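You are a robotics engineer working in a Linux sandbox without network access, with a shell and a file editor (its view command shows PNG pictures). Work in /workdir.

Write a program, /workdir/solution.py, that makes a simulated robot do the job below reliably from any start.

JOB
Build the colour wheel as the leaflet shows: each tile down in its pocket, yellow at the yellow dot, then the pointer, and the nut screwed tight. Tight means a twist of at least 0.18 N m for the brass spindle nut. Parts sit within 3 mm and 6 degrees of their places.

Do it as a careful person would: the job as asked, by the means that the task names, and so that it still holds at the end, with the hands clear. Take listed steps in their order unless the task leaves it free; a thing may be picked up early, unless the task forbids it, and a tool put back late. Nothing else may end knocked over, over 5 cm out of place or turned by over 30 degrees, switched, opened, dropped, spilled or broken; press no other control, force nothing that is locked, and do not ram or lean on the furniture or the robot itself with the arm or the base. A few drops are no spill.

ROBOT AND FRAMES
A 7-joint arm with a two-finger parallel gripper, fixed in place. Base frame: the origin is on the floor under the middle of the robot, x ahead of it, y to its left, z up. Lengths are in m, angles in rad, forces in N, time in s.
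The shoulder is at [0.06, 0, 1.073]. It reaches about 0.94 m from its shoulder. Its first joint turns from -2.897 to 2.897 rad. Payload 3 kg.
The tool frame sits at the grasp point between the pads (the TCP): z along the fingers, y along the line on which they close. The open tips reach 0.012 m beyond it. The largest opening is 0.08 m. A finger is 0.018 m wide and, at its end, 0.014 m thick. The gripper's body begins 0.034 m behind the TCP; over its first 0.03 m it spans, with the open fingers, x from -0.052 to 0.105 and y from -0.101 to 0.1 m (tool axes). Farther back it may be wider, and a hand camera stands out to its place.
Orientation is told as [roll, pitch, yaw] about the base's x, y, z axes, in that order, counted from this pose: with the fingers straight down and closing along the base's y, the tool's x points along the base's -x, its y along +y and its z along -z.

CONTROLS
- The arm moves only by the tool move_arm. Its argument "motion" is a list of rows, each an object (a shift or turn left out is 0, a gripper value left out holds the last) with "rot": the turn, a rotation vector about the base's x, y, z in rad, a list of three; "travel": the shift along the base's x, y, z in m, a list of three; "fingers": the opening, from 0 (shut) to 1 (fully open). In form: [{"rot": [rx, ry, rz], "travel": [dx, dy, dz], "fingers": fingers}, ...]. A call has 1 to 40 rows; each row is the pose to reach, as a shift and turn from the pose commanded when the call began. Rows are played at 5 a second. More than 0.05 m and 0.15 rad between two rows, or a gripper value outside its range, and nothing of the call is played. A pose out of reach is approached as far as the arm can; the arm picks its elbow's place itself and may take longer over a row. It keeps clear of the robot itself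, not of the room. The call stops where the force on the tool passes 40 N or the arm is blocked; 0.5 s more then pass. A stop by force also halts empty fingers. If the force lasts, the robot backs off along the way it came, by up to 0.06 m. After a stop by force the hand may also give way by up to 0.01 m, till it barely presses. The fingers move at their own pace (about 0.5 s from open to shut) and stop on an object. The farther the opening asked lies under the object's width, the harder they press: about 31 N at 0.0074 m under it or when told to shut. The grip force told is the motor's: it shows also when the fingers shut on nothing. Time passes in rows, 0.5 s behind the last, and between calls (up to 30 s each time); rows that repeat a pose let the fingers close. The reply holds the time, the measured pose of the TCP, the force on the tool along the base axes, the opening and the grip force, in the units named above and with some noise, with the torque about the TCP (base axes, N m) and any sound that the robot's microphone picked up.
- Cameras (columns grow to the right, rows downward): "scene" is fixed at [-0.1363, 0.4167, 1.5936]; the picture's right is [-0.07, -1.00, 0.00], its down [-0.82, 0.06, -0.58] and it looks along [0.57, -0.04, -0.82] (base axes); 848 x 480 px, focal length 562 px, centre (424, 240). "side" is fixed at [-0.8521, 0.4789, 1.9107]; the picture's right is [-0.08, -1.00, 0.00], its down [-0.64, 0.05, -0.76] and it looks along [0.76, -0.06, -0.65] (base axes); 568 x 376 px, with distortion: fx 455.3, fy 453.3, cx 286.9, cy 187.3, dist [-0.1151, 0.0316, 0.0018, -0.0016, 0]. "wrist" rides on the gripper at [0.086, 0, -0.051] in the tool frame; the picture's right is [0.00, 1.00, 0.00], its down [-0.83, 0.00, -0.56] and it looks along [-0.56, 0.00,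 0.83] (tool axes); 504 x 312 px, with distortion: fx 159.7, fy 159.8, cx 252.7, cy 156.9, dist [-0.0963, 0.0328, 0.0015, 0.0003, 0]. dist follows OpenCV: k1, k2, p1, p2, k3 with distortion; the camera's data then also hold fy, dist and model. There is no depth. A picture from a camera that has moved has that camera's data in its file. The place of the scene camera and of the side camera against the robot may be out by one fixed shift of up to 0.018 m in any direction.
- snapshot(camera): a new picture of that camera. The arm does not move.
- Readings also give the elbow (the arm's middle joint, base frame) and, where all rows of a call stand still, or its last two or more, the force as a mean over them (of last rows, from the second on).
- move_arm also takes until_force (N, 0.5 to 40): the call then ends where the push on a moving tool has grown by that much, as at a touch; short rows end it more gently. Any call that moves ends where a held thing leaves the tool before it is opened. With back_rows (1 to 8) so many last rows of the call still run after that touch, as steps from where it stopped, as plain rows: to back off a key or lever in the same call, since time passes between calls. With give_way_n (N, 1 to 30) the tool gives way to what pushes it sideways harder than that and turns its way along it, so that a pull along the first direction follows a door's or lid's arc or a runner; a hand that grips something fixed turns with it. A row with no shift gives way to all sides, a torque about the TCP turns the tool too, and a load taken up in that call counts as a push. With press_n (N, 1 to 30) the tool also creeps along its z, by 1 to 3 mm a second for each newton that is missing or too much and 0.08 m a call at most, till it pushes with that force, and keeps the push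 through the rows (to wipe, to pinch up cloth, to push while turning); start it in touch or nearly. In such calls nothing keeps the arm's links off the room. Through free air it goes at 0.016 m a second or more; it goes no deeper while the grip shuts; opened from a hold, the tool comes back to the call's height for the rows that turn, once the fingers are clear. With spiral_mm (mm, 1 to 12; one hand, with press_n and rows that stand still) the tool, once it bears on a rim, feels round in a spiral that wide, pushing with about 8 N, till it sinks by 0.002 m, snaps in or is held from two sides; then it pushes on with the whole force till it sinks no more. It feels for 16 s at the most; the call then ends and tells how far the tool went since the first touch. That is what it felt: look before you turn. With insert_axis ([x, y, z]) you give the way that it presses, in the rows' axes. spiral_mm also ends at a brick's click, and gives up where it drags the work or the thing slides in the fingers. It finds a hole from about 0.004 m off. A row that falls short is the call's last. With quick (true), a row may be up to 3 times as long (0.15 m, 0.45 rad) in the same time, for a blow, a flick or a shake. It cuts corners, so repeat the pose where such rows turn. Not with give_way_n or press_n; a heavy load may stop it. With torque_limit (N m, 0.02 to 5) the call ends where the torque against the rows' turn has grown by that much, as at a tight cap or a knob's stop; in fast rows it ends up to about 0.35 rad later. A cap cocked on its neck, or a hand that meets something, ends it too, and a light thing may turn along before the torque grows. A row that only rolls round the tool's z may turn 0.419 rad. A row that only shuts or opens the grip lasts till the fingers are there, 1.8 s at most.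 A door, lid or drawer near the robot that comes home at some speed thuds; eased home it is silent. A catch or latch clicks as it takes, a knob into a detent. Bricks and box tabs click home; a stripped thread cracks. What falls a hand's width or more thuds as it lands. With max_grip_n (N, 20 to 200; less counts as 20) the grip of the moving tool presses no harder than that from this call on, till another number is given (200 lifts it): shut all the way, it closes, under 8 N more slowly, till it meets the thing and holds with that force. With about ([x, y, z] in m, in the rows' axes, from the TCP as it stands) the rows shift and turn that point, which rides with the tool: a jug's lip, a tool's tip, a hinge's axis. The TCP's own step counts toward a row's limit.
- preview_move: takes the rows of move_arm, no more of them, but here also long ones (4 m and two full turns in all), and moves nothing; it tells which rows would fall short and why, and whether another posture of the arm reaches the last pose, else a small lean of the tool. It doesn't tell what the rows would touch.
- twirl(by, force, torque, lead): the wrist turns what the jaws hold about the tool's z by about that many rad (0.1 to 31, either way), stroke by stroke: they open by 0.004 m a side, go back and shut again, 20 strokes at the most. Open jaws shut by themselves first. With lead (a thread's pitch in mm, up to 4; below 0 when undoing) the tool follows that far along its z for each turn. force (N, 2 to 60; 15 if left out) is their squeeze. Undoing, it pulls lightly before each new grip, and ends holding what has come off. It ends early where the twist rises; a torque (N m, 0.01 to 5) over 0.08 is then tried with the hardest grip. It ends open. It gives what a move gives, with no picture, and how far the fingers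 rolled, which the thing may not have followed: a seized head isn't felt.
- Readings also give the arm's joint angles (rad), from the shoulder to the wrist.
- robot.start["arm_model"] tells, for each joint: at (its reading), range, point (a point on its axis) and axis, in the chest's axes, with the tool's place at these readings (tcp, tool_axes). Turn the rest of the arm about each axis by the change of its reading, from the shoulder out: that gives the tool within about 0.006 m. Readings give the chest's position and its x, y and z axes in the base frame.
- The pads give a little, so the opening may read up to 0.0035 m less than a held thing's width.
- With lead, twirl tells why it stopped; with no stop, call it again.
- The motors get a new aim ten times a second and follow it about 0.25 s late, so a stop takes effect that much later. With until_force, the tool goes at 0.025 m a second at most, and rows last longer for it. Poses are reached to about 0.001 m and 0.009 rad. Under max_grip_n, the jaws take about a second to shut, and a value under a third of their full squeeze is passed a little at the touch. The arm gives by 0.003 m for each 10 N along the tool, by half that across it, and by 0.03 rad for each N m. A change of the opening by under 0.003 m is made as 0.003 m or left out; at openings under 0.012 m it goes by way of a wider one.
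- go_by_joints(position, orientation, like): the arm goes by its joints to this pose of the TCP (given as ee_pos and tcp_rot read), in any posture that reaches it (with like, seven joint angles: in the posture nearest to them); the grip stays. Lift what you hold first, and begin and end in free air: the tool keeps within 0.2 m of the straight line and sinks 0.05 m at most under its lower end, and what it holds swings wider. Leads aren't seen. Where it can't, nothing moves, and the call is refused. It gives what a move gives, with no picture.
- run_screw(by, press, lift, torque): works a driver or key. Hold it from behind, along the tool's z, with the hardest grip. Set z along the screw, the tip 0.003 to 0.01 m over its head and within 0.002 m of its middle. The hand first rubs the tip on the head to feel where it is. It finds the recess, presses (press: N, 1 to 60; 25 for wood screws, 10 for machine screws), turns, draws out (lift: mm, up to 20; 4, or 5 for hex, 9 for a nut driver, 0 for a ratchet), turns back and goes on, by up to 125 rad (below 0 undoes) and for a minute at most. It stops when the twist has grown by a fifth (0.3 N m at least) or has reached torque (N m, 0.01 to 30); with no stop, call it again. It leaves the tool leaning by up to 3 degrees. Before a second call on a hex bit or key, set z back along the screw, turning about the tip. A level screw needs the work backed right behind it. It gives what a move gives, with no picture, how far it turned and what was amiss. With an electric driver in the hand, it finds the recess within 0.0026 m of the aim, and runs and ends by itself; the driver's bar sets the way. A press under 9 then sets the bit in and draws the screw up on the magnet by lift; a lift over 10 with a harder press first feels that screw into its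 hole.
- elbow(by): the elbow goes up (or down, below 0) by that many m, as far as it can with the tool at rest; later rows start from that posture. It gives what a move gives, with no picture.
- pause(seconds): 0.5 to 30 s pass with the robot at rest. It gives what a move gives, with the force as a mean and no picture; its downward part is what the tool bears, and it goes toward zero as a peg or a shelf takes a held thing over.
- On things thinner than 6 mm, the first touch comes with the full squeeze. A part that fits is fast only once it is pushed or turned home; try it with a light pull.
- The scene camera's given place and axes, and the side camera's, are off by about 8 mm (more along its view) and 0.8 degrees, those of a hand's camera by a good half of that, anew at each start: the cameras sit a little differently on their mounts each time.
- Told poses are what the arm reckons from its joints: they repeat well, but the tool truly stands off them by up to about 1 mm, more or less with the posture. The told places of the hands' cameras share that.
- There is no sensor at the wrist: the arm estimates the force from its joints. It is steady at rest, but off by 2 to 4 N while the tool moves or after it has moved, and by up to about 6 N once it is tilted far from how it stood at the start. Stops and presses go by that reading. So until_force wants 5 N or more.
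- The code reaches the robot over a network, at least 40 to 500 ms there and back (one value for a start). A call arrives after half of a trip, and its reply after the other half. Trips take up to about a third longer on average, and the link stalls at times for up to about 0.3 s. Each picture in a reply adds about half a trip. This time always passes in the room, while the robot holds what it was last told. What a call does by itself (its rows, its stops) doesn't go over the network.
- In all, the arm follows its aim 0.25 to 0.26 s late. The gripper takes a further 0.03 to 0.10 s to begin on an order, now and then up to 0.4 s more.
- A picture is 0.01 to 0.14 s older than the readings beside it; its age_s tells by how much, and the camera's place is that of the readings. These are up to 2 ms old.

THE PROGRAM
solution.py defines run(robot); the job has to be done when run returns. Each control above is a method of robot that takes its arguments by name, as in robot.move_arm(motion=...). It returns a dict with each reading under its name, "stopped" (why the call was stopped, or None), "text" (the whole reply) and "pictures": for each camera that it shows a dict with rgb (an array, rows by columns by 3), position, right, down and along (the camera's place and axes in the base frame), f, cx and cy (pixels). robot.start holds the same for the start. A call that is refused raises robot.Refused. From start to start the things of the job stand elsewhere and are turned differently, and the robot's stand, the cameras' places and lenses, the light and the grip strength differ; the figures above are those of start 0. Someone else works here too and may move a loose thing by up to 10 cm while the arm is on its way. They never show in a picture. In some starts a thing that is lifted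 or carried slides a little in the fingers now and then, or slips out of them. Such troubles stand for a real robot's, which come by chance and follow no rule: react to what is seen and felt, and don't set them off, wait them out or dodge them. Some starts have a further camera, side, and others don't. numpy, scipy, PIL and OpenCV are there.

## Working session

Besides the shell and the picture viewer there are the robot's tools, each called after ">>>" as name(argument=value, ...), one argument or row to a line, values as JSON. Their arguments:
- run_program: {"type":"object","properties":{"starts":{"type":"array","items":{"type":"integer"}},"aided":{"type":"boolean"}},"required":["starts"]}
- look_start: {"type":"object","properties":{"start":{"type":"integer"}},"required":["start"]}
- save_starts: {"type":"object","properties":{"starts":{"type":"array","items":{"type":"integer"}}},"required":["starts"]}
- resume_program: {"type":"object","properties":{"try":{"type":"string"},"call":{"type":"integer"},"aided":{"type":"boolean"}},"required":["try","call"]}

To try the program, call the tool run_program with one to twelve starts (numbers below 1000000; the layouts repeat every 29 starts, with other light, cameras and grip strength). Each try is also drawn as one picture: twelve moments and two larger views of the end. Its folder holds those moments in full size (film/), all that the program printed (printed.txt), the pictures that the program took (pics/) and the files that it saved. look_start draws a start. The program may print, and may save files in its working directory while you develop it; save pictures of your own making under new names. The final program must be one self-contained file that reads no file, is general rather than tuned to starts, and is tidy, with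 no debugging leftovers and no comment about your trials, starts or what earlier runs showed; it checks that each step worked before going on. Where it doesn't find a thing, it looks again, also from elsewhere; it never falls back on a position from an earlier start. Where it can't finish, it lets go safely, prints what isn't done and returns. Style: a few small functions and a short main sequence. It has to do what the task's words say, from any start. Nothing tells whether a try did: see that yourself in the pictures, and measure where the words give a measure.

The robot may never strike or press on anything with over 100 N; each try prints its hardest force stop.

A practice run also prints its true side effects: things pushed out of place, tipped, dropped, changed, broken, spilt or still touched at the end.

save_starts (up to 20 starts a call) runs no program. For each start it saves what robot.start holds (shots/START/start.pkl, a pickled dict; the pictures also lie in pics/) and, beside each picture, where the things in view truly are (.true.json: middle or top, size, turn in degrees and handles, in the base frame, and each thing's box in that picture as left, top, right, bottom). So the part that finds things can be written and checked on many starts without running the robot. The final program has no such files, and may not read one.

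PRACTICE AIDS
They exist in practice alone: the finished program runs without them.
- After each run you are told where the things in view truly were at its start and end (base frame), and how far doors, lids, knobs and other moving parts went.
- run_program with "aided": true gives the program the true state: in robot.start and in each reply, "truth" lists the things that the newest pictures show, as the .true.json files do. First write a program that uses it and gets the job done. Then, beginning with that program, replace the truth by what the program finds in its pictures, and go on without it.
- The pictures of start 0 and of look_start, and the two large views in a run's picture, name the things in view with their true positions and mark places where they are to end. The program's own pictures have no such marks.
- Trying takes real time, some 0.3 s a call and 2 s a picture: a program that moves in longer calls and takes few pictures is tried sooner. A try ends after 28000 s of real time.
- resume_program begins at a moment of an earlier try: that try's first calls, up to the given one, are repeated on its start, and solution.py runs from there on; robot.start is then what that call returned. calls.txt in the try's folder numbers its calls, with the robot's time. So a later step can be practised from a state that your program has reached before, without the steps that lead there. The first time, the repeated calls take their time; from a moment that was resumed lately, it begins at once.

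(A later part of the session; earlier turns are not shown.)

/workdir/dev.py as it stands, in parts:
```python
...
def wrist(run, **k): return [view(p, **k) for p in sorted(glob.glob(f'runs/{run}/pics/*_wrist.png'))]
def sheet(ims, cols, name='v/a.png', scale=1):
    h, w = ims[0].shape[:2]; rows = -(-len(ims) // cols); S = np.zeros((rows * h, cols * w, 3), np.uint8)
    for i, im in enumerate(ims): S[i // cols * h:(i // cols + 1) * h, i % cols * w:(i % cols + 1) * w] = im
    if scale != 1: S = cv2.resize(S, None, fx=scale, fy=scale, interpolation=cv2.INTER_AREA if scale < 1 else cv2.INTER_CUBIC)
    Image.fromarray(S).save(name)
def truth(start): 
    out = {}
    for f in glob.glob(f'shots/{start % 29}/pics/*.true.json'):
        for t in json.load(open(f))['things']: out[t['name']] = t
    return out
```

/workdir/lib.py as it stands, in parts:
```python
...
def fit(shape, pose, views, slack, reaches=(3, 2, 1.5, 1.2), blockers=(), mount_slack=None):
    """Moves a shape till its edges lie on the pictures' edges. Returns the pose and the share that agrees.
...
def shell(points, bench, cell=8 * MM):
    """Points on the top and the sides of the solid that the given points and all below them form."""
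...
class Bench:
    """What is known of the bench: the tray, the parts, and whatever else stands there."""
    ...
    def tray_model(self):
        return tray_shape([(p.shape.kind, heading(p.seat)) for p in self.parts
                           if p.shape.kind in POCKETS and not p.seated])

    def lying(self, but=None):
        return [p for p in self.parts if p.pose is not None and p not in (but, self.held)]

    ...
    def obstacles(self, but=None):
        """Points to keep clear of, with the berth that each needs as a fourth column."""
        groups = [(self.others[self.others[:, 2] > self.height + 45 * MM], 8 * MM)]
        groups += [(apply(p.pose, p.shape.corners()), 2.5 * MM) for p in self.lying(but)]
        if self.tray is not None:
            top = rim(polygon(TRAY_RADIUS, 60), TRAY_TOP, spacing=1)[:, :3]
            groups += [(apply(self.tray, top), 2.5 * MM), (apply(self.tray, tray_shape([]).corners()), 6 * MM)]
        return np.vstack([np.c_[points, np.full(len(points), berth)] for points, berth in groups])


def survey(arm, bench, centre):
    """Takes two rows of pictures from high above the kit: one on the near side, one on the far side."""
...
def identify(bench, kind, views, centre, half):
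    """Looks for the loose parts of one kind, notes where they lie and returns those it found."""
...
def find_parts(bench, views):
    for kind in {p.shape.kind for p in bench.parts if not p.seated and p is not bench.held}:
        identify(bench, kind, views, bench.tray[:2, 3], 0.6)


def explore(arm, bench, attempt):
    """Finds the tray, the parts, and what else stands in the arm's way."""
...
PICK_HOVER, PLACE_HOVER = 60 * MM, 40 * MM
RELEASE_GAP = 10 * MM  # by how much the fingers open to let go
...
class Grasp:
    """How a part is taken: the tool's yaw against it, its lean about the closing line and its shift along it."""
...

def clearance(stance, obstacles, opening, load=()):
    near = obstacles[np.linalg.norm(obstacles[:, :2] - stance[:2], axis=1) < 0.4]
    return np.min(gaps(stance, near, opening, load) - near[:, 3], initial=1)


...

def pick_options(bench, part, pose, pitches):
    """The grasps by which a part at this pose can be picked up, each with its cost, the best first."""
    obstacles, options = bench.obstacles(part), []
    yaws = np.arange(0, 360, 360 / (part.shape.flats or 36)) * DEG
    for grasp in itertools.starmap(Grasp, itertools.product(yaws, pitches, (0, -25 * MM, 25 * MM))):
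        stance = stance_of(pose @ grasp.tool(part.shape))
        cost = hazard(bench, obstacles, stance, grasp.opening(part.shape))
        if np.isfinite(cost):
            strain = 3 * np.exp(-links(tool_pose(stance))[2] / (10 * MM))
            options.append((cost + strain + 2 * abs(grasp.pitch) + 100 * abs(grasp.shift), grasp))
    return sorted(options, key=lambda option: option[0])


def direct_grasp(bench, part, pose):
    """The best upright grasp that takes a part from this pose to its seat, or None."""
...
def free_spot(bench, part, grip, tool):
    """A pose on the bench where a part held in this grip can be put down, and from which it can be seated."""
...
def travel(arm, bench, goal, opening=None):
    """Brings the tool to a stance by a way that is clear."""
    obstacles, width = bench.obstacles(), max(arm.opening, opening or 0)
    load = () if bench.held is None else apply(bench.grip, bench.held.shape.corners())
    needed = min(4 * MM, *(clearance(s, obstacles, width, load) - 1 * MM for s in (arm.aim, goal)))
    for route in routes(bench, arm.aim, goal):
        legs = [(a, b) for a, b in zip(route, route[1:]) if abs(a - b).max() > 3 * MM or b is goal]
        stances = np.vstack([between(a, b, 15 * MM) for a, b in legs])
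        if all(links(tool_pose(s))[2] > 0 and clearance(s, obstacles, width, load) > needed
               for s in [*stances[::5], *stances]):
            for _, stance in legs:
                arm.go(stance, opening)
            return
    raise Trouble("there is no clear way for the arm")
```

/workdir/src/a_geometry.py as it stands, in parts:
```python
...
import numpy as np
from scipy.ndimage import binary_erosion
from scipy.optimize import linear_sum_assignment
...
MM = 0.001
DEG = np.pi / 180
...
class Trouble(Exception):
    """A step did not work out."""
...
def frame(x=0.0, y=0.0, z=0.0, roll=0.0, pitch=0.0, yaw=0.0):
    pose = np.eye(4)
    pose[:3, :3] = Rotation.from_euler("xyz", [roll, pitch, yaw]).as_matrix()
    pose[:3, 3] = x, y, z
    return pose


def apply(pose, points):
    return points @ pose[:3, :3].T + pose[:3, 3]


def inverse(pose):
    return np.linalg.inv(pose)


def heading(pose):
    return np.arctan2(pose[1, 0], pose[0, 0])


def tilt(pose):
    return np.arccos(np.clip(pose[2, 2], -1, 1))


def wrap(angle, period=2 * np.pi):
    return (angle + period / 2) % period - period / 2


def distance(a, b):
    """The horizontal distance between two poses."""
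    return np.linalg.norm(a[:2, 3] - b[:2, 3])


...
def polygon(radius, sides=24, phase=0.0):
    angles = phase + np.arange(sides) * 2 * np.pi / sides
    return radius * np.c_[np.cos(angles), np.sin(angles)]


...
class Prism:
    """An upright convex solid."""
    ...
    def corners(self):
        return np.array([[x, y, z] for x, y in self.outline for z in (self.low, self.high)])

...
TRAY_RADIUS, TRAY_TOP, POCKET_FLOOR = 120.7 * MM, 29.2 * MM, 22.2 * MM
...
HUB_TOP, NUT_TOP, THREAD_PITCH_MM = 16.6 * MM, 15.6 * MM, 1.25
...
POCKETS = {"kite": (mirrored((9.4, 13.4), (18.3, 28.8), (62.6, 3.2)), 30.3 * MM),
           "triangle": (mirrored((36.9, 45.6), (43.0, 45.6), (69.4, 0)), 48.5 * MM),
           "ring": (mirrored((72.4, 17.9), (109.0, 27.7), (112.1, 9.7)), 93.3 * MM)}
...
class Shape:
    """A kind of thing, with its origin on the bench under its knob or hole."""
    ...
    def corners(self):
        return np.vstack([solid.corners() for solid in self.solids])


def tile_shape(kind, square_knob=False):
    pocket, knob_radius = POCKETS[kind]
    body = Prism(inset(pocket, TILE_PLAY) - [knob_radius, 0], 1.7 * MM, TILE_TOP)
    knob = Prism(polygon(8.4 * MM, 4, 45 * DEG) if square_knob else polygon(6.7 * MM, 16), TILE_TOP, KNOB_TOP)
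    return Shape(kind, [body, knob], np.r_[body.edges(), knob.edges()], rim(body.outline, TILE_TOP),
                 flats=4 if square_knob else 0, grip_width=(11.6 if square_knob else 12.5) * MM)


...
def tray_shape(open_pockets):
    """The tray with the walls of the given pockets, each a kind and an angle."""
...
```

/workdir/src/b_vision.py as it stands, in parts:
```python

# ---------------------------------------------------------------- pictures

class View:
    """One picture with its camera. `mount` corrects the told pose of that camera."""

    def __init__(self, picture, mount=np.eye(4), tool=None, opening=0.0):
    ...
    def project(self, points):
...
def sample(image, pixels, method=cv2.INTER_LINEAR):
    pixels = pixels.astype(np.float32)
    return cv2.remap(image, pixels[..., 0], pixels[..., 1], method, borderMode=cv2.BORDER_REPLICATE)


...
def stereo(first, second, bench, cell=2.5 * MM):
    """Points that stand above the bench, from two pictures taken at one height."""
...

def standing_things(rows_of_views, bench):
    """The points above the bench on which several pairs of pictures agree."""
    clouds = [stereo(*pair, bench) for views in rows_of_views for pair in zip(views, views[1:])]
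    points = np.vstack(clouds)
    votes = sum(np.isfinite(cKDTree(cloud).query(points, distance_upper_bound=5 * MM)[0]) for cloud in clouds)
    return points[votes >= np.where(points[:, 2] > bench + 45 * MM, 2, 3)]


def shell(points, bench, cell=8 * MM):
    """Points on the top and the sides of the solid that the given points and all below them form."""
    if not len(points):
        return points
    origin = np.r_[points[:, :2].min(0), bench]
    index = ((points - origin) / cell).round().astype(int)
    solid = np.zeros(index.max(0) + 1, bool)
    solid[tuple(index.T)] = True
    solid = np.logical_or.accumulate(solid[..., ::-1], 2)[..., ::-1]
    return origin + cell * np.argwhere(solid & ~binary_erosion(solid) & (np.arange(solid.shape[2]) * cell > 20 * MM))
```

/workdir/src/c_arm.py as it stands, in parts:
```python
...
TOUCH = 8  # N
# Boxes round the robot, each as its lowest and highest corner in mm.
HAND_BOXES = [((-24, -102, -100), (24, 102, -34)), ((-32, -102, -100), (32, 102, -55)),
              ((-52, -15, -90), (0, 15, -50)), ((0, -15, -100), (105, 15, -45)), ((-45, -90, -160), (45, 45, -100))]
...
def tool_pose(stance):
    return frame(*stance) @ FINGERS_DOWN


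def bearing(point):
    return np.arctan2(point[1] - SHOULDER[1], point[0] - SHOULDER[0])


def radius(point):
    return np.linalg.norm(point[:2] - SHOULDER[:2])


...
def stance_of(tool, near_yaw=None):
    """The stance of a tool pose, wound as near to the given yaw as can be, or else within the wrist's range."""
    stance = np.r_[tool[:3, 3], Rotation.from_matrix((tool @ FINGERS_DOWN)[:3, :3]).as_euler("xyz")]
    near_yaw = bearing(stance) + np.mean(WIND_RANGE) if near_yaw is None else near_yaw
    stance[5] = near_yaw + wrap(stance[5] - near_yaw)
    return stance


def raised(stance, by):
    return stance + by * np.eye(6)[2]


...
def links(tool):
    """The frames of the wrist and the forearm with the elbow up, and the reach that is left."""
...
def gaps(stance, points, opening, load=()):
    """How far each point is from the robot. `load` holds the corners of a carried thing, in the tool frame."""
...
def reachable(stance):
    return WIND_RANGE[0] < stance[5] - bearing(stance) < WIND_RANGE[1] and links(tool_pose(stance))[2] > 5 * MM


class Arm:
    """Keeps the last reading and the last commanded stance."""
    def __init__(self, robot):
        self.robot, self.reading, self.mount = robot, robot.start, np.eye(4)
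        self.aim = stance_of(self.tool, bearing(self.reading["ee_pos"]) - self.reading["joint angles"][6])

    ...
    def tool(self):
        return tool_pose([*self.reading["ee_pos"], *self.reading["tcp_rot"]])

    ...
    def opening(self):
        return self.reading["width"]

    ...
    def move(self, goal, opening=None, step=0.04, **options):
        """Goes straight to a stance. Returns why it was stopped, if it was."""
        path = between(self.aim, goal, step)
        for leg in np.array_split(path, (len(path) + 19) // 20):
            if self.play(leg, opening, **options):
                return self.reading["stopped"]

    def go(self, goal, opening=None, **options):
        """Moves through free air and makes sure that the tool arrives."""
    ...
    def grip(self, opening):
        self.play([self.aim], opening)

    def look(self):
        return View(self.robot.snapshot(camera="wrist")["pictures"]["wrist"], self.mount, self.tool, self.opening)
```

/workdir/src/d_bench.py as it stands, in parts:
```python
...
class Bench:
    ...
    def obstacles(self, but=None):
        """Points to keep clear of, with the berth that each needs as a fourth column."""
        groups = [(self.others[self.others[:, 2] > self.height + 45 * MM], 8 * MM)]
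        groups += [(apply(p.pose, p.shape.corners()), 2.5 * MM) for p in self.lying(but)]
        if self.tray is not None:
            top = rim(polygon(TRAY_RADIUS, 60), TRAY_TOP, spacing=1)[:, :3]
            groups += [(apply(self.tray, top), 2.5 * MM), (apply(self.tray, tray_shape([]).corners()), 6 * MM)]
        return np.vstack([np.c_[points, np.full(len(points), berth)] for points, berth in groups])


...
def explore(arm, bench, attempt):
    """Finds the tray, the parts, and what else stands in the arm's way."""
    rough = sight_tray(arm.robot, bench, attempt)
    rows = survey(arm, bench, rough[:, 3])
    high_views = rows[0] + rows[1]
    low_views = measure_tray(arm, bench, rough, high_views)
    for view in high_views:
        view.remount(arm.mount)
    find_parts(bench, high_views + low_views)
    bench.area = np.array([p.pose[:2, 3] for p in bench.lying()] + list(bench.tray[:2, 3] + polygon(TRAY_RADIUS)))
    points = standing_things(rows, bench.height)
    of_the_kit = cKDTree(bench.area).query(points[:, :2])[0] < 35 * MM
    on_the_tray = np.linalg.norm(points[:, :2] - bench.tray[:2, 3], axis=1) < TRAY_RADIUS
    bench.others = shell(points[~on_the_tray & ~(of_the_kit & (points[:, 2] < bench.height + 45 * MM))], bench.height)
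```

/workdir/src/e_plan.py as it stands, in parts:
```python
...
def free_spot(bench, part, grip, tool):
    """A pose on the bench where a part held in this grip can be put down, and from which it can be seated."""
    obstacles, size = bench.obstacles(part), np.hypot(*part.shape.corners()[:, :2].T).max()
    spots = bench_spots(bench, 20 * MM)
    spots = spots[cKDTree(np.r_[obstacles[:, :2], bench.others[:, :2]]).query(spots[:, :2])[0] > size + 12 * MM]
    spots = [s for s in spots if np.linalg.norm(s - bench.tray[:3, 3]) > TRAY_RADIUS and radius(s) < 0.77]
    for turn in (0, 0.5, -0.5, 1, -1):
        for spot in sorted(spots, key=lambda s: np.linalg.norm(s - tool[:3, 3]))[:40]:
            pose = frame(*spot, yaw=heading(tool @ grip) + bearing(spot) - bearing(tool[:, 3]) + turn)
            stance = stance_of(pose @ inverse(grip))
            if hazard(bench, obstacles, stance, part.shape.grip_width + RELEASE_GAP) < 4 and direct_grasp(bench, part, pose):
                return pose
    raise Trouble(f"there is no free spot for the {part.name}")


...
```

```bash
cd /workdir; python3 - <<'EOF'
p='src/a_geometry.py'; s=open(p).read()
s=s.replace('''                 flats=4 if square_knob else 0, grip_width=(11.6 if square_knob else 12.5) * MM)''',
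'''                 flats=4 if square_knob else 0, grip_width=(11.6 if square_knob else 12.5) * MM,
                 grip_height=(29 if kind == "kite" else 27) * MM)  # over a kite the hand has to clear the spindle''')
open(p,'w').write(s)
p='src/c_arm.py'; s=open(p).read()
s=s.replace("((-24, -102, -100), (24, 102, -34))","((-22, -102, -100), (22, 102, -34))")
open(p,'w').write(s)
p='src/d_bench.py'; s=open(p).read()
s=s.replace("p.shape.corners()), 2.5 * MM)","p.shape.corners()), 1.5 * MM)").replace("top), 2.5 * MM), (apply(self.tray, tray_shape([]).corners()), 6 * MM)]","top), 1.5 * MM), (apply(self.tray, tray_shape([]).corners()), 4 * MM)]")
open(p,'w').write(s)
p='src/e_plan.py'; s=open(p).read()
a=s.index('def clearance('); b=s.index('def pick_options')
s=s[:a]+'''def leeway(stance, obstacles, opening, load=()):
    """By how much the robot clears the berth of each obstacle point near it."""
    near = obstacles[np.linalg.norm(obstacles[:, :2] - stance[:2], axis=1) < 0.4]
    return np.r_[gaps(stance, near, opening, load) - near[:, 3], 1]


def hazard(bench, obstacles, stance, opening):
    """How cramped it is to come down to a stance; infinite where it cannot be done."""
    if not reachable(stance):
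        return np.inf
    room = np.min([leeway(raised(stance, by), obstacles, opening) for by in (0, PICK_HOVER / 2, PICK_HOVER)], 0)
    if room.min() <= 0:
        return np.inf
    # Low things may carry pins too thin to be seen, so the hand had better not pass over them.
    others = bench.others[np.linalg.norm(bench.others[:, :2] - stance[:2], axis=1) < 0.25]
    others = np.c_[others[:, :2], np.maximum(others[:, 2], bench.height + 0.09)]
    return (0.5 * np.log1p(np.exp(-gaps(stance, others, opening) / (12 * MM)).sum())
            + 1.5 * np.log1p(np.exp(-room / (5 * MM)).sum()))


'''+s[b:]
s=s.replace("*(clearance(s, obstacles, width, load) - 1 * MM for","*(leeway(s, obstacles, width, load).min() - 1 * MM for")
s=s.replace("clearance(s, obstacles, width, load) > needed","leeway(s, obstacles, width, load).min() > needed")
open(p,'w').write(s)
EOF
cat > src/f_work.py <<'EOF'


# ---------------------------------------------------------------- handling the parts

IN_HAND = [2 * MM, 2 * MM, 1.5 * MM, 0.04, 0.04, 0.08]
TRAY_BODY = Shape("tray", [Prism(polygon(TRAY_RADIUS), 0, TRAY_TOP - 1 * MM)], None, None)
NUT_TORQUE = 0.3  # N m


def search(arm, bench, part):
    """Looks over the whole bench for a part whose place is not known."""
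    rows = survey(arm, bench, bench.tray[:, 3])
    find_parts(bench, rows[0] + rows[1])
    if part.pose is None:
        raise Trouble(f"the {part.name} was not found")


def confirm_place(arm, bench, part):
    """Measures the part under the hand again, since someone may have moved it."""
    expected, view = part.pose, arm.look()
    for half in (15 * MM, 0.14):
        if part in identify(bench, part.shape.kind, [view], expected[:2, 3], half):
            break
    else:
        part.pose = None
        raise Trouble(f"the {part.name} is no longer where it was")
    turn = wrap(heading(part.pose) - heading(expected), 2 * np.pi / part.shape.symmetry)
    part.pose = part.pose @ frame(yaw=heading(expected) + turn - heading(part.pose))
    if distance(part.pose, expected) > 5 * MM or abs(turn) > 10 * DEG and part.shape.kind != "nut":
        raise Trouble(f"the {part.name} has moved")


def pick(arm, bench, part, grasp):
    shape = part.shape
    travel(arm, bench, raised(stance_of(part.pose @ grasp.tool(shape)), PICK_HOVER), grasp.opening(shape))
    confirm_place(arm, bench, part)
    stance = stance_of(part.pose @ grasp.tool(shape), arm.aim[5])
    arm.go(raised(stance, PICK_HOVER - 15 * MM))
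    if arm.move(stance, until_force=TOUCH):
        raise Trouble(f"the hand met something on its way down to the {part.name}")
    arm.grip(0)
    if abs(arm.opening - shape.grip_width) > 1.5 * MM:
        raise Trouble(f"the fingers shut to {arm.opening / MM:.1f} mm, which is not the {part.name}")
    bench.held, bench.grip = part, inverse(arm.tool) @ part.pose
    bench.grip[1, 3] = 0
    arm.go(raised(arm.aim, PICK_HOVER), step=0.02)


def measure_grip(arm, bench, view):
    """Measures how the held part sits in the fingers, since it may have slid."""
    part = bench.held
    if abs(arm.opening - part.shape.grip_width) > 3 * MM:
        raise Trouble(f"the {part.name} has slipped out")
    guess = arm.tool @ bench.grip
    pose, agreement = fit(part.shape, guess, [view], IN_HAND, (5, 3, 2, 1.5, 1.2))
    if agreement < 0.6:
        raise Trouble(f"the {part.name} could not be seen in the hand")
    bench.grip = inverse(arm.tool) @ pose


def measure_seat(arm, bench, view):
    """Where the held part has to go, as this picture shows the tray."""
    blockers = bench.blockers(bench.tray) + [(bench.held.shape, arm.tool @ bench.grip)]
    tray, agreement = fit(bench.tray_model(), bench.tray, [view], [1 * MM, 1 * MM, 0, 0, 0, 0.01], blockers=blockers)
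    if agreement < 0.5:
        raise Trouble("the tray is not where it was")
    return tray @ bench.held.seat


def let_go(arm, bench, pose):
    part, bench.held = bench.held, None
    part.pose = pose
    arm.grip(part.shape.grip_width + RELEASE_GAP)
    arm.go(raised(arm.aim, PLACE_HOVER), step=0.02)


def lower(arm, stance):
    """Lowers the held part onto its place with a light touch. Returns how far it stays above it."""
    arm.go(raised(stance, 14 * MM), step=0.02)
    arm.move(raised(stance, -1.5 * MM), step=3 * MM, until_force=TOUCH)
    return arm.stance[2] - stance[2]


def put_down(arm, bench):
    """Lays the held part on a free spot of the bench."""
    pose = free_spot(bench, bench.held, bench.grip, arm.tool)
    travel(arm, bench, raised(stance_of(pose @ inverse(bench.grip)), PICK_HOVER))
    measure_grip(arm, bench, arm.look())
    lower(arm, stance_of(pose @ inverse(bench.grip), arm.aim[5]))
    let_go(arm, bench, pose)


def bring_to_seat(arm, bench):
    """Holds the part over its seat and returns the stance at which it would be home."""
    part = bench.held
    travel(arm, bench, raised(stance_of(bench.tray @ part.seat @ inverse(bench.grip)), PLACE_HOVER))
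    view = arm.look()
    measure_grip(arm, bench, view)
    stance = stance_of(measure_seat(arm, bench, view) @ inverse(bench.grip), arm.aim[5])
    arm.go(raised(stance, PLACE_HOVER - 3 * MM))
    return stance


def sits_home(bench, part, views):
    seat = bench.tray @ part.seat
    blockers = bench.blockers(seat, part) + [(TRAY_BODY, bench.tray)]
    pose, agreement = fit(part.shape, seat, views, [1 * MM, 1 * MM, 1.5 * MM, 0.04, 0.04, 0.05], blockers=blockers)
    miss = inverse(seat) @ pose
    note(f"  home? {part.name} agreement {agreement:.2f} miss {show(miss)}")
    return agreement > 0.55 and np.linalg.norm(miss[:3, 3]) < 2.2 * MM and max(tilt(miss), abs(heading(miss))) < 4 * DEG


def insert(arm, bench):
    """Sets the held tile into its pocket, or the pointer onto the spindle."""
    part, stance = bench.held, bring_to_seat(arm, bench)
    above = lower(arm, stance) if part.shape.kind in POCKETS else thread_on(arm, stance)
    if above > 2 * MM:
        raise Trouble(f"the {part.name} stuck {above / MM:.1f} mm above its seat")
    let_go(arm, bench, bench.tray @ part.seat)
    part.seated = sits_home(bench, part, [arm.look()])
    if not part.seated:
        raise Trouble(f"the {part.name} does not sit right")


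def thread_on(arm, stance):
    arm.move(raised(stance, -1.5 * MM), step=3 * MM, until_force=TOUCH)
    return arm.stance[2] - stance[2]


def screw_on(arm, bench):
    """Sets the held nut on the spindle and turns it till it is tight."""
    nut, stance = bench.held, bring_to_seat(arm, bench)
    start = raised(stance, 7.5 * MM)
    arm.move(start, step=3 * MM, until_force=TOUCH)
    for _ in range(4):
        arm.reading = arm.robot.twirl(by=25, lead=THREAD_PITCH_MM, torque=NUT_TORQUE)
        note(f"  twirl {arm.reading['text']}")
        if arm.reading["stopped"]:
            break
    arm.aim = stance_of(arm.tool, bearing(arm.stance) - arm.reading["joint angles"][6])
    note(f"  nut ends {(arm.stance - stance).round(4)}")
    let_go(arm, bench, bench.tray @ nut.seat)
    nut.seated = True


def recover(arm, bench):
    """Gets the hand clear after a step that failed."""
    if bench.held is not None and arm.opening < bench.held.shape.grip_width - 3 * MM:
        bench.held.pose, bench.held = None, None
    if bench.held is None:
        arm.grip(max(arm.opening, 25 * MM))
    if arm.aim[2] < bench.height + 0.085:
        arm.move(raised(arm.aim, bench.height + 0.09 - arm.aim[2]), step=0.02)


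def install(arm, bench, part):
    """One attempt at bringing a part home, from wherever it is."""
    if part.pose is None:
        search(arm, bench, part)
    if bench.held is None:
        grasp = direct_grasp(bench, part, part.pose)
        if grasp is None:
            options = pick_options(bench, part, part.pose, np.arange(-45, 46, 7.5) * DEG)
            if not options:
                raise Trouble(f"the {part.name} is out of reach")
            pick(arm, bench, part, options[0][1])
            return put_down(arm, bench)
        pick(arm, bench, part, grasp)
    (screw_on if part.shape.kind == "nut" else insert)(arm, bench)


def next_part(bench):
    """The nearest part of the first step that is not finished, or None."""
    left = [p for p in bench.parts if not p.seated]
    return bench.held or min(left, default=None, key=lambda p: (p.step, 9 if p.pose is None else radius(p.pose[:, 3])))


def run(robot):
    arm, bench = Arm(robot), Bench()
    explore(arm, bench, 0)
    failures = 0
    while (part := next_part(bench)) and failures < 6:
        try:
            install(arm, bench, part)
        except Trouble as trouble:
            failures += 1
            print(f"{trouble}; trying again")
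            recover(arm, bench)
    arm.move(raised(arm.aim, 0.1))
EOF
cat > src/z_debug.py <<'EOF'


# ---- development instrumentation
import time as _time, pickle as _pickle, traceback as _tb
_log = None
_state = {}
def note(text):
    global _log
    if _log is None: _log = open("log.txt", "w")
    print(text, file=_log, flush=True)
def show(pose):
    return f"{(pose[:3, 3] * 1000).round(1).tolist()} {np.degrees(Rotation.from_matrix(pose[:3, :3]).as_euler('xyz')).round(1).tolist()}"
def _wrap(name, after):
    f = globals()[name]
    def g(*a, **k):
        t = _time.process_time(); r = f(*a, **k); after(r, _time.process_time() - t, *a, **k); return r
    globals()[name] = g
_run = run
class _Spy:
    def __init__(self, robot): self._r, self.n = robot, 0
    def __getattr__(self, name):
        f = getattr(self._r, name)
        if not callable(f) or isinstance(f, type): return f
        def g(**k):
            self.n += 1; r = f(**k)
            extra = {a: b for a, b in r.items() if a not in ('stopped','text','time','ee_pos','tcp_rot','force','torque','width','finger_force','joint angles','elbow','chest position','chest axes','pictures','mean force','taken') and not a.startswith('joints allow')}
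            if name == 'snapshot': note(f"#{self.n} snap {k['camera']}")
            else: note(f"#{self.n} {name} {len(k.get('motion', []))} {({a: b for a, b in k.items() if a != 'motion'}) or ''} t={r['time']} p={r['ee_pos']} r={r['tcp_rot']} F={r['force']} w={r['width']} q={np.round(r['joint angles'], 2).tolist()} {'STOP ' + r['stopped'] if r['stopped'] else ''} {extra or ''}")
            return r
        return g
def run(robot):
    t = _time.time(); spy = _Spy(robot)
    _wrap("fit", lambda r, dt, shape, pose, views, *a, **k: len(views) < 5 and note(f"  fit {shape.kind} ag={r[1]:.2f} d={show(inverse(pose) @ r[0])}"))
    _wrap("direct_grasp", lambda r, dt, bench, part, pose: note(f"PLAN {part.name} {show(pose)} {r} {dt:.1f}s"))
    _wrap("free_spot", lambda r, dt, *a: note(f"SPOT {show(r)} {dt:.1f}s"))
    _wrap("sightings", lambda r, dt, shape, *a: note(f"  seen {shape.kind} {dt:.1f}s " + "; ".join(f"{(p[:2, 3] * 1000).round().tolist()} q={q:.2f} hsv={c.round(2).tolist()}" for p, q, c in r)))
    def saved(r, dt, arm, bench, *a):
        note(f"EXPLORED tray {show(bench.tray)} mount {show(arm.mount)} missing {[p.name for p in bench.parts if p.pose is None]} {dt:.1f}s")
        _pickle.dump((bench.tray, arm.mount, bench.others, {p.name: p.pose for p in bench.parts}), open("bench.pkl", "wb"))
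    _wrap("explore", saved)
    _wrap("pick", lambda r, dt, arm, bench, part, grasp: note(f"PICKED {part.name} {grasp} w={arm.opening}"))
    _init = Trouble.__init__
    def init(self, text): _init(self, text); note(f"TROUBLE {text}")
    Trouble.__init__ = init
    try: _run(spy)
    finally: note(f"END real {_time.time() - t:.0f}s cpu {_time.process_time():.0f}s")
EOF
cat > mk.sh <<'EOF'
cd /workdir; cat src/[a-f]_*.py > final.py; cat final.py src/z_debug.py > solution.py; cat final.py > lib.py
printf '\ndef note(t): pass\ndef show(p): return f"{(p[:3, 3] * 1000).round(1).tolist()} {np.degrees(Rotation.from_matrix(p[:3, :3]).as_euler(%s)).round(1).tolist()}"\n' "'xyz'" >> lib.py
python3 -m pyflakes solution.py 2>/dev/null; python3 -c "import solution"
EOF
sh mk.sh
cat > t20.py <<'EOF'
from dev import *
import lib
F,_=pickle.load(open('frames.pkl','rb')); pts,rel=pickle.load(open('room21.pkl','rb'))
def make(st):
    b=Bench(); b.tray=frame(F[st][0],F[st][1],0.74,yaw=F[st][2]); T=truth(st)
    for p in b.parts:
        if p.name in T:
            t=T[p.name]; c=p.shape.solids[0].outline; mid=(c.min(0)+c.max(0))/2
            p.pose=frame(*t['centre'][:2],0.74,yaw=np.radians(t['yaw']+90))@frame(-mid[0])
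        else: p.pose=b.tray@rel[p.name]
    b.area=np.array([p.pose[:2, 3] for p in b.lying()] + list(b.tray[:2, 3] + polygon(TRAY_RADIUS)))
    b.others=shell(apply(b.tray,pts),b.height); return b
if __name__=='__main__':
  for st in map(int,sys.argv[1:]):
    b=make(st); out=[]; t0=time.time()
    while p:=next_part(b):
        g=direct_grasp(b,p,p.pose)
        if g is None:
            o=pick_options(b,p,p.pose,np.arange(-45,46,7.5)*DEG)
            if not o: out.append(f'{p.name} UNREACHABLE')
            else:
                g=o[0][1]; s=stance_of(p.pose@g.tool(p.shape)); room=leeway(s,b.obstacles(p),g.opening(p.shape)).min()
                b.held=p; b.grip=inverse(g.tool(p.shape,True))
                try: q=free_spot(b,p,b.grip,tool_pose(s)); d=f'{distance(q,p.pose)*100:.0f}cm'
                except Trouble: d='NOSPOT'
                b.held=None
                out.append(f'{p.name[:11]} n={len(o)} c={o[0][0]:.1f} pitch={g.pitch/DEG:.0f} wind={(s[5]-bearing(s))/DEG:.0f} sh={g.shift*1000:.0f} room={room*1000:.0f} reach={links(tool_pose(s))[2]*1000:.0f} {d}')
        elif g.shift: out.append(f'{p.name[:11]} shift')
        p.pose=b.tray@p.seat; p.seated=True
    print(st,f'{time.time()-t0:.0f}s',' | '.join(out),flush=True)
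EOF
(OMP_NUM_THREADS=1 python3 t20.py $(seq 0 2 28) > o1.txt 2>&1 & OMP_NUM_THREADS=1 python3 t20.py $(seq 1 2 27) > o2.txt 2>&1; wait); cat o1.txt o2.txt
```

```text
0 16s blue ring tile UNREACHABLE
2 17s orange tria shift | magenta rin shift | pointer n=29 c=4.0 pitch=-45 wind=39 sh=0 room=17 reach=16 74cm
4 29s red ring ti n=11 c=6.8 pitch=45 wind=149 sh=0 room=13 reach=5 13cm | vermilion r n=27 c=3.1 pitch=7 wind=73 sh=0 room=15 reach=184 9cm | teal ring t n=108 c=1.3 pitch=0 wind=23 sh=0 room=32 reach=164 7cm
6 19s red ring ti shift | blue ring t n=48 c=4.0 pitch=-45 wind=-47 sh=0 room=14 reach=20 9cm | amber ring  n=22 c=4.2 pitch=0 wind=-21 sh=0 room=9 reach=127 8cm | pointer shift
8 18s red ring ti n=251 c=1.5 pitch=-22 wind=45 sh=0 room=40 reach=27 6cm
10 23s blue ring t n=70 c=3.2 pitch=-38 wind=-87 sh=0 room=19 reach=26 2cm | red ring ti n=8 c=8.1 pitch=-45 wind=-41 sh=0 room=8 reach=6 11cm
12 23s blue ring t n=10 c=7.2 pitch=-38 wind=-71 sh=-25 room=9 reach=12 15cm | red ring ti n=128 c=2.4 pitch=30 wind=189 sh=0 room=43 reach=22 9cm | pointer n=50 c=3.6 pitch=-38 wind=22 sh=0 room=17 reach=23 74cm
14 33s red ring ti n=136 c=1.6 pitch=-30 wind=-85 sh=0 room=42 reach=49 3cm | magenta rin n=63 c=1.6 pitch=7 wind=76 sh=0 room=24 reach=351 2cm | lime ring t n=116 c=1.2 pitch=0 wind=67 sh=0 room=63 reach=238 5cm
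16 19s red kite ti shift | blue ring t shift | pointer n=149 c=2.4 pitch=-22 wind=34 sh=0 room=20 reach=35 72cm
18 19s red kite ti shift | violet ring shift | red ring ti n=181 c=2.2 pitch=-30 wind=-58 sh=0 room=34 reach=21 6cm
20 14s red ring ti shift
22 16s red ring ti shift | amber ring  n=21 c=3.7 pitch=-15 wind=3 sh=0 room=13 reach=244 6cm
24 30s blue ring t n=22 c=4.1 pitch=-45 wind=-54 sh=0 room=13 reach=22 10cm | lime ring t n=104 c=1.4 pitch=0 wind=139 sh=0 room=33 reach=148 4cm
26 16s red ring tile UNREACHABLE | vermilion r shift
28 36s red ring ti shift | blue ring t n=73 c=3.0 pitch=-30 wind=-61 sh=0 room=18 reach=22 7cm | lime ring t n=41 c=2.1 pitch=-22 wind=-74 sh=0 room=37 reach=90 NOSPOT | pointer shift
1 24s red ring ti n=233 c=1.8 pitch=-22 wind=34 sh=0 room=22 reach=34 6cm | blue ring tile UNREACHABLE | teal ring t shift | pointer n=107 c=2.8 pitch=-30 wind=29 sh=0 room=22 reach=31 74cm
3 26s blue ring t n=19 c=4.8 pitch=-38 wind=-76 sh=0 room=13 reach=22 4cm | red ring ti n=163 c=2.2 pitch=-30 wind=-49 sh=0 room=28 reach=25 7cm
5 33s lime ring t n=105 c=0.6 pitch=0 wind=48 sh=0 room=63 reach=179 1cm
7 22s blue ring t n=88 c=3.1 pitch=38 wind=132 sh=0 room=20 reach=17 19cm | violet ring n=51 c=2.7 pitch=-38 wind=46 sh=0 room=38 reach=18 12cm | vermilion r n=54 c=2.0 pitch=0 wind=-22 sh=0 room=26 reach=80 2cm | amber ring tile UNREACHABLE
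9 22s blue ring tile UNREACHABLE | red ring ti n=223 c=1.5 pitch=-22 wind=24 sh=0 room=47 reach=30 7cm
11 16s red ring ti n=53 c=3.4 pitch=38 wind=171 sh=0 room=25 reach=14 14cm | amber ring tile UNREACHABLE | pointer shift
13 39s red ring ti n=69 c=3.4 pitch=38 wind=160 sh=0 room=13 reach=14 11cm | lime ring t n=108 c=1.2 pitch=0 wind=165 sh=0 room=32 reach=164 NOSPOT | teal ring t n=87 c=0.7 pitch=0 wind=63 sh=0 room=63 reach=113 2cm
15 33s red kite ti shift | blue ring t n=10 c=6.2 pitch=-45 wind=-58 sh=0 room=7 reach=9 16cm | red ring ti n=10 c=6.2 pitch=-45 wind=31 sh=0 room=8 reach=7 26cm | teal ring t n=108 c=1.2 pitch=0 wind=32 sh=0 room=97 reach=112 5cm | pointer n=132 c=2.5 pitch=-22 wind=30 sh=0 room=22 reach=27 57cm
17 15s pointer shift
19 46s blue ring t n=109 c=3.9 pitch=-45 wind=-72 sh=0 room=15 reach=152 5cm | red ring ti n=70 c=2.2 pitch=-38 wind=-88 sh=0 room=33 reach=35 3cm | amber ring  n=17 c=5.2 pitch=-22 wind=-36 sh=0 room=7 reach=235 5cm
21 23s blue ring t shift | violet ring n=187 c=2.0 pitch=-22 wind=36 sh=0 room=21 reach=30 18cm | red ring ti n=12 c=5.0 pitch=45 wind=144 sh=0 room=14 reach=6 29cm | pointer n=39 c=3.8 pitch=-45 wind=18 sh=0 room=21 reach=21 73cm
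23 21s red ring ti n=89 c=3.1 pitch=-38 wind=-37 sh=0 room=21 reach=22 9cm | pointer n=67 c=3.2 pitch=-38 wind=37 sh=0 room=30 reach=25 69cm
25 37s blue ring t shift | red ring ti n=262 c=1.7 pitch=-22 wind=33 sh=0 room=15 reach=31 6cm | teal ring t n=116 c=1.2 pitch=0 wind=56 sh=0 room=69 reach=179 1cm | pointer shift
27 18s violet ring n=140 c=1.7 pitch=-30 wind=52 sh=0 room=41 reach=25 7cm
```

```bash
cd /workdir; cat > t21.py <<'EOF'
from dev import *
pts,rel=pickle.load(open('room21.pkl','rb'))
q=pts[(abs(pts[:,1])<0.19)&(pts[:,2]>0.05)&(pts[:,0]>0.14)&(pts[:,0]<0.32)]
A=np.c_[q[:,1],q[:,2],np.ones(len(q))]; c=np.linalg.lstsq(A,q[:,0],rcond=None)[0]; print(c,np.std(A@c-q[:,0]),np.degrees(np.arctan(1/c[1])))
for z in np.arange(0.02,0.28,0.03):
    s=pts[(abs(pts[:,2]-z-.015)<.015)&(pts[:,1]<0.35)&(pts[:,0]>0.13)]; print(round(z,2),s[:,1].max().round(3),np.percentile(s[:,1],99.5).round(3),s[:,1].min().round(3))
P,m=pickle.load(open('cal_21.pkl','rb')); V=wrist('008_start21',mount=m,opening=0)[1:]
ims=[]
y,z=np.meshgrid(np.arange(0.28,0.14,-0.0005),np.arange(0.29,-0.01,-0.001))
G=apply(P,np.dstack([c[0]*y+c[1]*z+c[2],y,z]))
for i in (1,2,10,11,12,13):
    im=sample(V[i].rgb,V[i].project(G),cv2.INTER_CUBIC).copy()
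    for yy in (0.2,0.21,0.22): im[::6,int((0.28-yy)/0.0005)]=(255,0,0)
    ims.append(im)
# the side of the stand
x,z=np.meshgrid(np.arange(0.42,0.14,-0.001),np.arange(0.29,-0.01,-0.001)); G=apply(P,np.dstack([x,0*x+0.2,z]))
for i in (0,13): ims.append(sample(V[i].rgb,V[i].project(G),cv2.INTER_CUBIC)[:,:280].copy())
sheet(ims,4)
EOF
rm -f v/a.png; python3 t21.py
```

```text
[0.00113    0.5791634  0.14165625] 0.0035078992503031815 59.92214770090383
0.02 0.243 0.224 -0.233
0.05 0.224 0.212 -0.229
0.08 0.217 0.206 -0.248
0.11 0.218 0.209 -0.223
0.14 0.216 0.21 -0.22
0.17 0.213 0.208 -0.221
0.2 0.215 0.21 -0.219
0.23 0.214 0.21 -0.213
0.26 0.085 0.085 0.055
```

View /workdir/v/a.png

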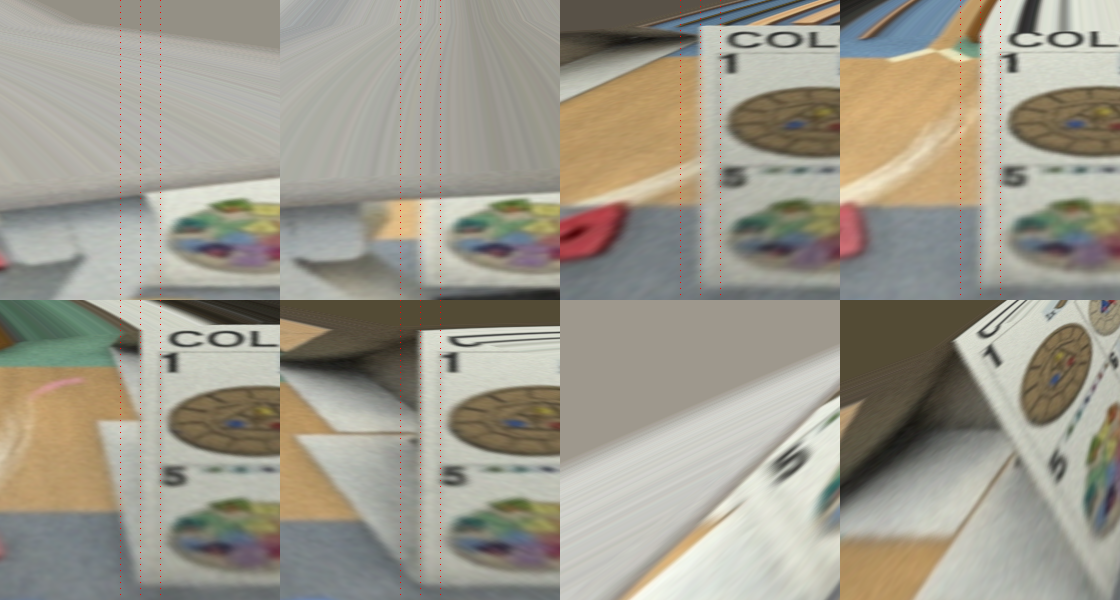

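```bash
cd /workdir; cat > t22.py <<'EOF'
from t20 import *
y,z=np.meshgrid(np.arange(0.21,0.1,-0.01),np.arange(0.02,0.265,0.005)); leaf=np.c_[0.1417+0.579*z.ravel(),y.ravel(),z.ravel()]
x,z=np.meshgrid(np.arange(0.15,0.295,0.005),np.arange(0.02,0.265,0.005)); wall=np.c_[x.ravel(),0*x.ravel()+0.21,z.ravel()]; wall=wall[wall[:,0]>0.1417+0.579*wall[:,2]]
for st,name in ((0,'blue'),(26,'red'),(1,'blue'),(7,'amber'),(9,'blue'),(11,'amber'),(12,'blue'),(10,'red'),(15,'blue'),(4,'red')):
    b=make(st); p=[p for p in b.parts if p.name==name+' ring tile'][0]
    O=np.c_[apply(b.tray,np.r_[leaf,wall]),np.zeros(len(leaf)+len(wall))]
    kit=np.vstack([apply(q.pose,q.shape.corners()) for q in b.parts if q is not p and q.step>=p.step and (q.step>p.step or radius(q.pose[:,3])>radius(p.pose[:,3]))]+[np.zeros((1,3))])
    res=[]
    for yaw in np.arange(0,360,5)*DEG:
        for pitch in np.arange(-50,51,5)*DEG:
            for sh in (-0.029,0,0.029):
                g=Grasp(yaw,pitch,sh); s=stance_of(p.pose@g.tool(p.shape)); re=links(tool_pose(s))[2]
                if re>0.003 and -1.65<s[5]-bearing(s)<3.3:
                    op=min(0.08,g.opening(p.shape))
                    res.append((leeway(s,O,op).min()*1000,gaps(s,kit,op).min()*1000,re*1000,pitch/DEG,(s[5]-bearing(s))/DEG,sh*1000))
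    res=np.array(res); res=res[res[:,1]>1.5]
    print(st,name,(apply(inverse(b.tray),p.pose[:3,3])[:2]*1000).round()); print(res[np.argsort(-res[:,0])[:3]].round())
EOF
python3 t22.py
```

```text
0 blue [307. 278.]
[[  7.   8.   6.  50. 142. -29.]
 [  7.   8.   6. -50. -38.  29.]
 [  2.  16.   9. -45. -33.  29.]]
26 red [268. 293.]
[[  2.   9.   5.  45. 163. -29.]
 [  2.   9.   5. -45. -17.  29.]
 [  0.   9.  13. -50. -44. -29.]]
1 blue [194. 256.]
[[ 16.  22.   4. -50. -58.   0.]
 [ 16.  22.   4.  50. 122.   0.]
 [ 15.  23.   8. -50. -44.  29.]]
7 amber [189. 253.]
[[ 21. 243.   3. -50. -79. -29.]
 [ 21. 243.   3.  50. 101.  29.]
 [ 20. 254.   5. -45. -79. -29.]]
9 blue [253. 270.]
[[ 15.   4.   3. -50. -59.  29.]
 [ 15.  16.   3.  50. 121. -29.]
 [ 14.  11.   6. -50. -68.   0.]]
11 amber [211. 283.]
[[ 23. 217.   6.  50. 134.   0.]
 [ 23. 217.   6. -50. -46.   0.]
 [ 20. 234.   4. -45. -46.   0.]]
12 blue [187. 256.]
[[ 27.   7.   3.  50. 104.  29.]
 [ 27.   7.   3. -50. -76. -29.]
 [ 27.   8.   5. -45. -76. -29.]]
10 red [301. 319.]
[[ 42.  15.   3. -50. -33.  29.]
 [ 42.  15.   3.  50. 147. -29.]
 [ 39.   5.   8.  50. 152. -29.]]
15 blue [200. 267.]
[[ 28.   2.   6.  50. 130. -29.]
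 [ 28.   2.   6. -50. -50.  29.]
 [ 27.  13.  10.  50. 122.   0.]]
4 red [268. 338.]
[[ 55.   5.   3. -50. -23.  29.]
 [ 55.   5.   3.  50. 157. -29.]
 [ 47.   5.   5. -45. -18.  29.]]
```

```bash
cd /workdir; python3 - <<'EOF'
p='src/b_vision.py'; s=open(p).read()
a=s.index('def standing_things'); 
s=s[:a]+'''def standing_things(rows_of_views, bench):
    """The points above the bench on which several pairs of pictures agree."""
    clouds = [stereo(*pair, bench) for views in rows_of_views for pair in zip(views, views[1:])]
    points = np.vstack(clouds)
    votes = sum(np.isfinite(cKDTree(cloud).query(points, distance_upper_bound=5 * MM)[0]) for cloud in clouds)
    return points[votes >= np.where(points[:, 2] > bench + LOW_THING, 2, 3)]


def shell(points, bench, cell=6 * MM):
    """Points on the top and the sides of the solid that the given points and all below them form."""
    if not len(points):
        return points
    origin = np.r_[points[:, :2].min(0), bench]
    index = ((points - origin) / cell).round().astype(int)
    counts = np.zeros(index.max(0) + 1)
    np.add.at(counts, tuple(index.T), 1)
    solid = np.cumsum(counts[..., ::-1], 2)[..., ::-1] >= 4
    heights = np.arange(solid.shape[2]) * cell
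    solid &= binary_opening(solid[..., :1], np.ones((6, 6, 1))) | (solid & (heights > LOW_THING)).any(2, keepdims=True)
    return origin + cell * np.argwhere(solid & ~binary_erosion(solid) & (heights > 20 * MM))
'''
s=s.replace('''# ---------------------------------------------------------------- pictures
''','''# ---------------------------------------------------------------- pictures

LOW_THING = 45 * MM  # the hand's body passes over things that are lower than this

''')
open(p,'w').write(s)
p='src/a_geometry.py'; s=open(p).read()
s=s.replace("import binary_erosion","import binary_erosion, binary_opening")
open(p,'w').write(s)
p='src/d_bench.py'; s=open(p).read()
a=s.index('    of_the_kit =')
s=s[:a]+'''    off_centre = np.linalg.norm(points[:, :2] - bench.tray[:2, 3], axis=1)
    tray_size = np.where(points[:, 2] < bench.height + LOW_THING, TRAY_RADIUS + 25 * MM, TRAY_RADIUS)
    bench.others = shell(points[off_centre > tray_size], bench.height)
'''
s=s.replace("self.height + 45 * MM], 8 * MM)","self.height + LOW_THING], 6 * MM)")
open(p,'w').write(s)
p='src/e_plan.py'; s=open(p).read()
s=s.replace("for turn in (0, 0.5, -0.5, 1, -1):","for turn in (0, 0.4, -0.4, 0.8, -0.8, 1.6, -1.6):")
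open(p,'w').write(s)
EOF
sh mk.sh
```

```text
(no output)
```

>>> run_program(
  starts=[17],
)

```text
start 17: the program ran to its end; ended at 393 s after 245 calls; force stops 0; side effects: none; picture: runs/009_start17/film.png
truly, at the start (base frame, m): yellow ring tile middle [0.275, 0.527, 0.754], turned -32.0 degrees; amber ring tile middle [0.436, 0.559, 0.754], turned -45.0 degrees; orange ring tile middle [0.196, 0.49, 0.754], turned 123.0 degrees; vermilion ring tile middle [0.398, 0.5, 0.754], turned -45.0 degrees; red ring tile middle [0.416, 0.695, 0.754], turned 39.0 degrees; magenta ring tile middle [0.351, 0.451, 0.754], turned -50.0 degrees; violet ring tile middle [0.29, 0.656, 0.754], turned -17.0 degrees; indigo ring tile middle [0.297, 0.408, 0.754], turned -66.0 degrees; blue ring tile middle [0.398, 0.622, 0.754], turned -46.0 degrees; teal ring tile middle [0.228, 0.614, 0.754], turned 160.0 degrees; green ring tile middle [0.098, 0.611, 0.754], turned 164.0 degrees; lime ring tile middle [0.345, 0.569, 0.754], turned -38.0 degrees; yellow kite tile middle [0.616, 0.193, 0.754], turned -15.0 degrees; orange triangle tile middle [0.753, 0.146, 0.754], turned -31.0 degrees; red kite tile middle [0.698, 0.275, 0.754], turned 150.0 degrees; violet triangle tile middle [0.655, 0.036, 0.754], turned -58.0 degrees
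truly, at the end (base frame, m): yellow ring tile middle [0.275, 0.527, 0.754], turned -32.0 degrees; amber ring tile middle [0.436, 0.559, 0.754], turned -45.0 degrees; orange ring tile middle [0.196, 0.49, 0.754], turned 123.0 degrees; vermilion ring tile middle [0.398, 0.5, 0.754], turned -45.0 degrees; red ring tile middle [0.416, 0.695, 0.754], turned 39.0 degrees; magenta ring tile middle [0.351, 0.451, 0.754], turned -50.0 degrees; violet ring tile middle [0.29, 0.656, 0.754], turned -17.0 degrees; indigo ring tile middle [0.297, 0.408, 0.754], turned -66.0 degrees; blue ring tile middle [0.398, 0.622, 0.754], turned -46.0 degrees; teal ring tile middle [0.228, 0.614, 0.754], turned 160.0 degrees; green ring tile middle [0.098, 0.611, 0.754], turned 164.0 degrees; lime ring tile middle [0.345, 0.569, 0.754], turned -38.0 degrees; yellow kite tile middle [0.616, 0.193, 0.754], turned -15.0 degrees; orange triangle tile middle [0.753, 0.146, 0.754], turned -31.0 degrees; red kite tile middle [0.698, 0.275, 0.754], turned 150.0 degrees; violet triangle tile middle [0.655, 0.036, 0.754], turned -58.0 degrees
the blue kite tile stuck 5.3 mm above its seat; trying again
the yellow kite tile was not found; trying again
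the yellow kite tile was not found; trying again
the yellow kite tile was not found; trying again
the yellow kite tile was not found; trying again
the yellow kite tile was not found; trying again
```

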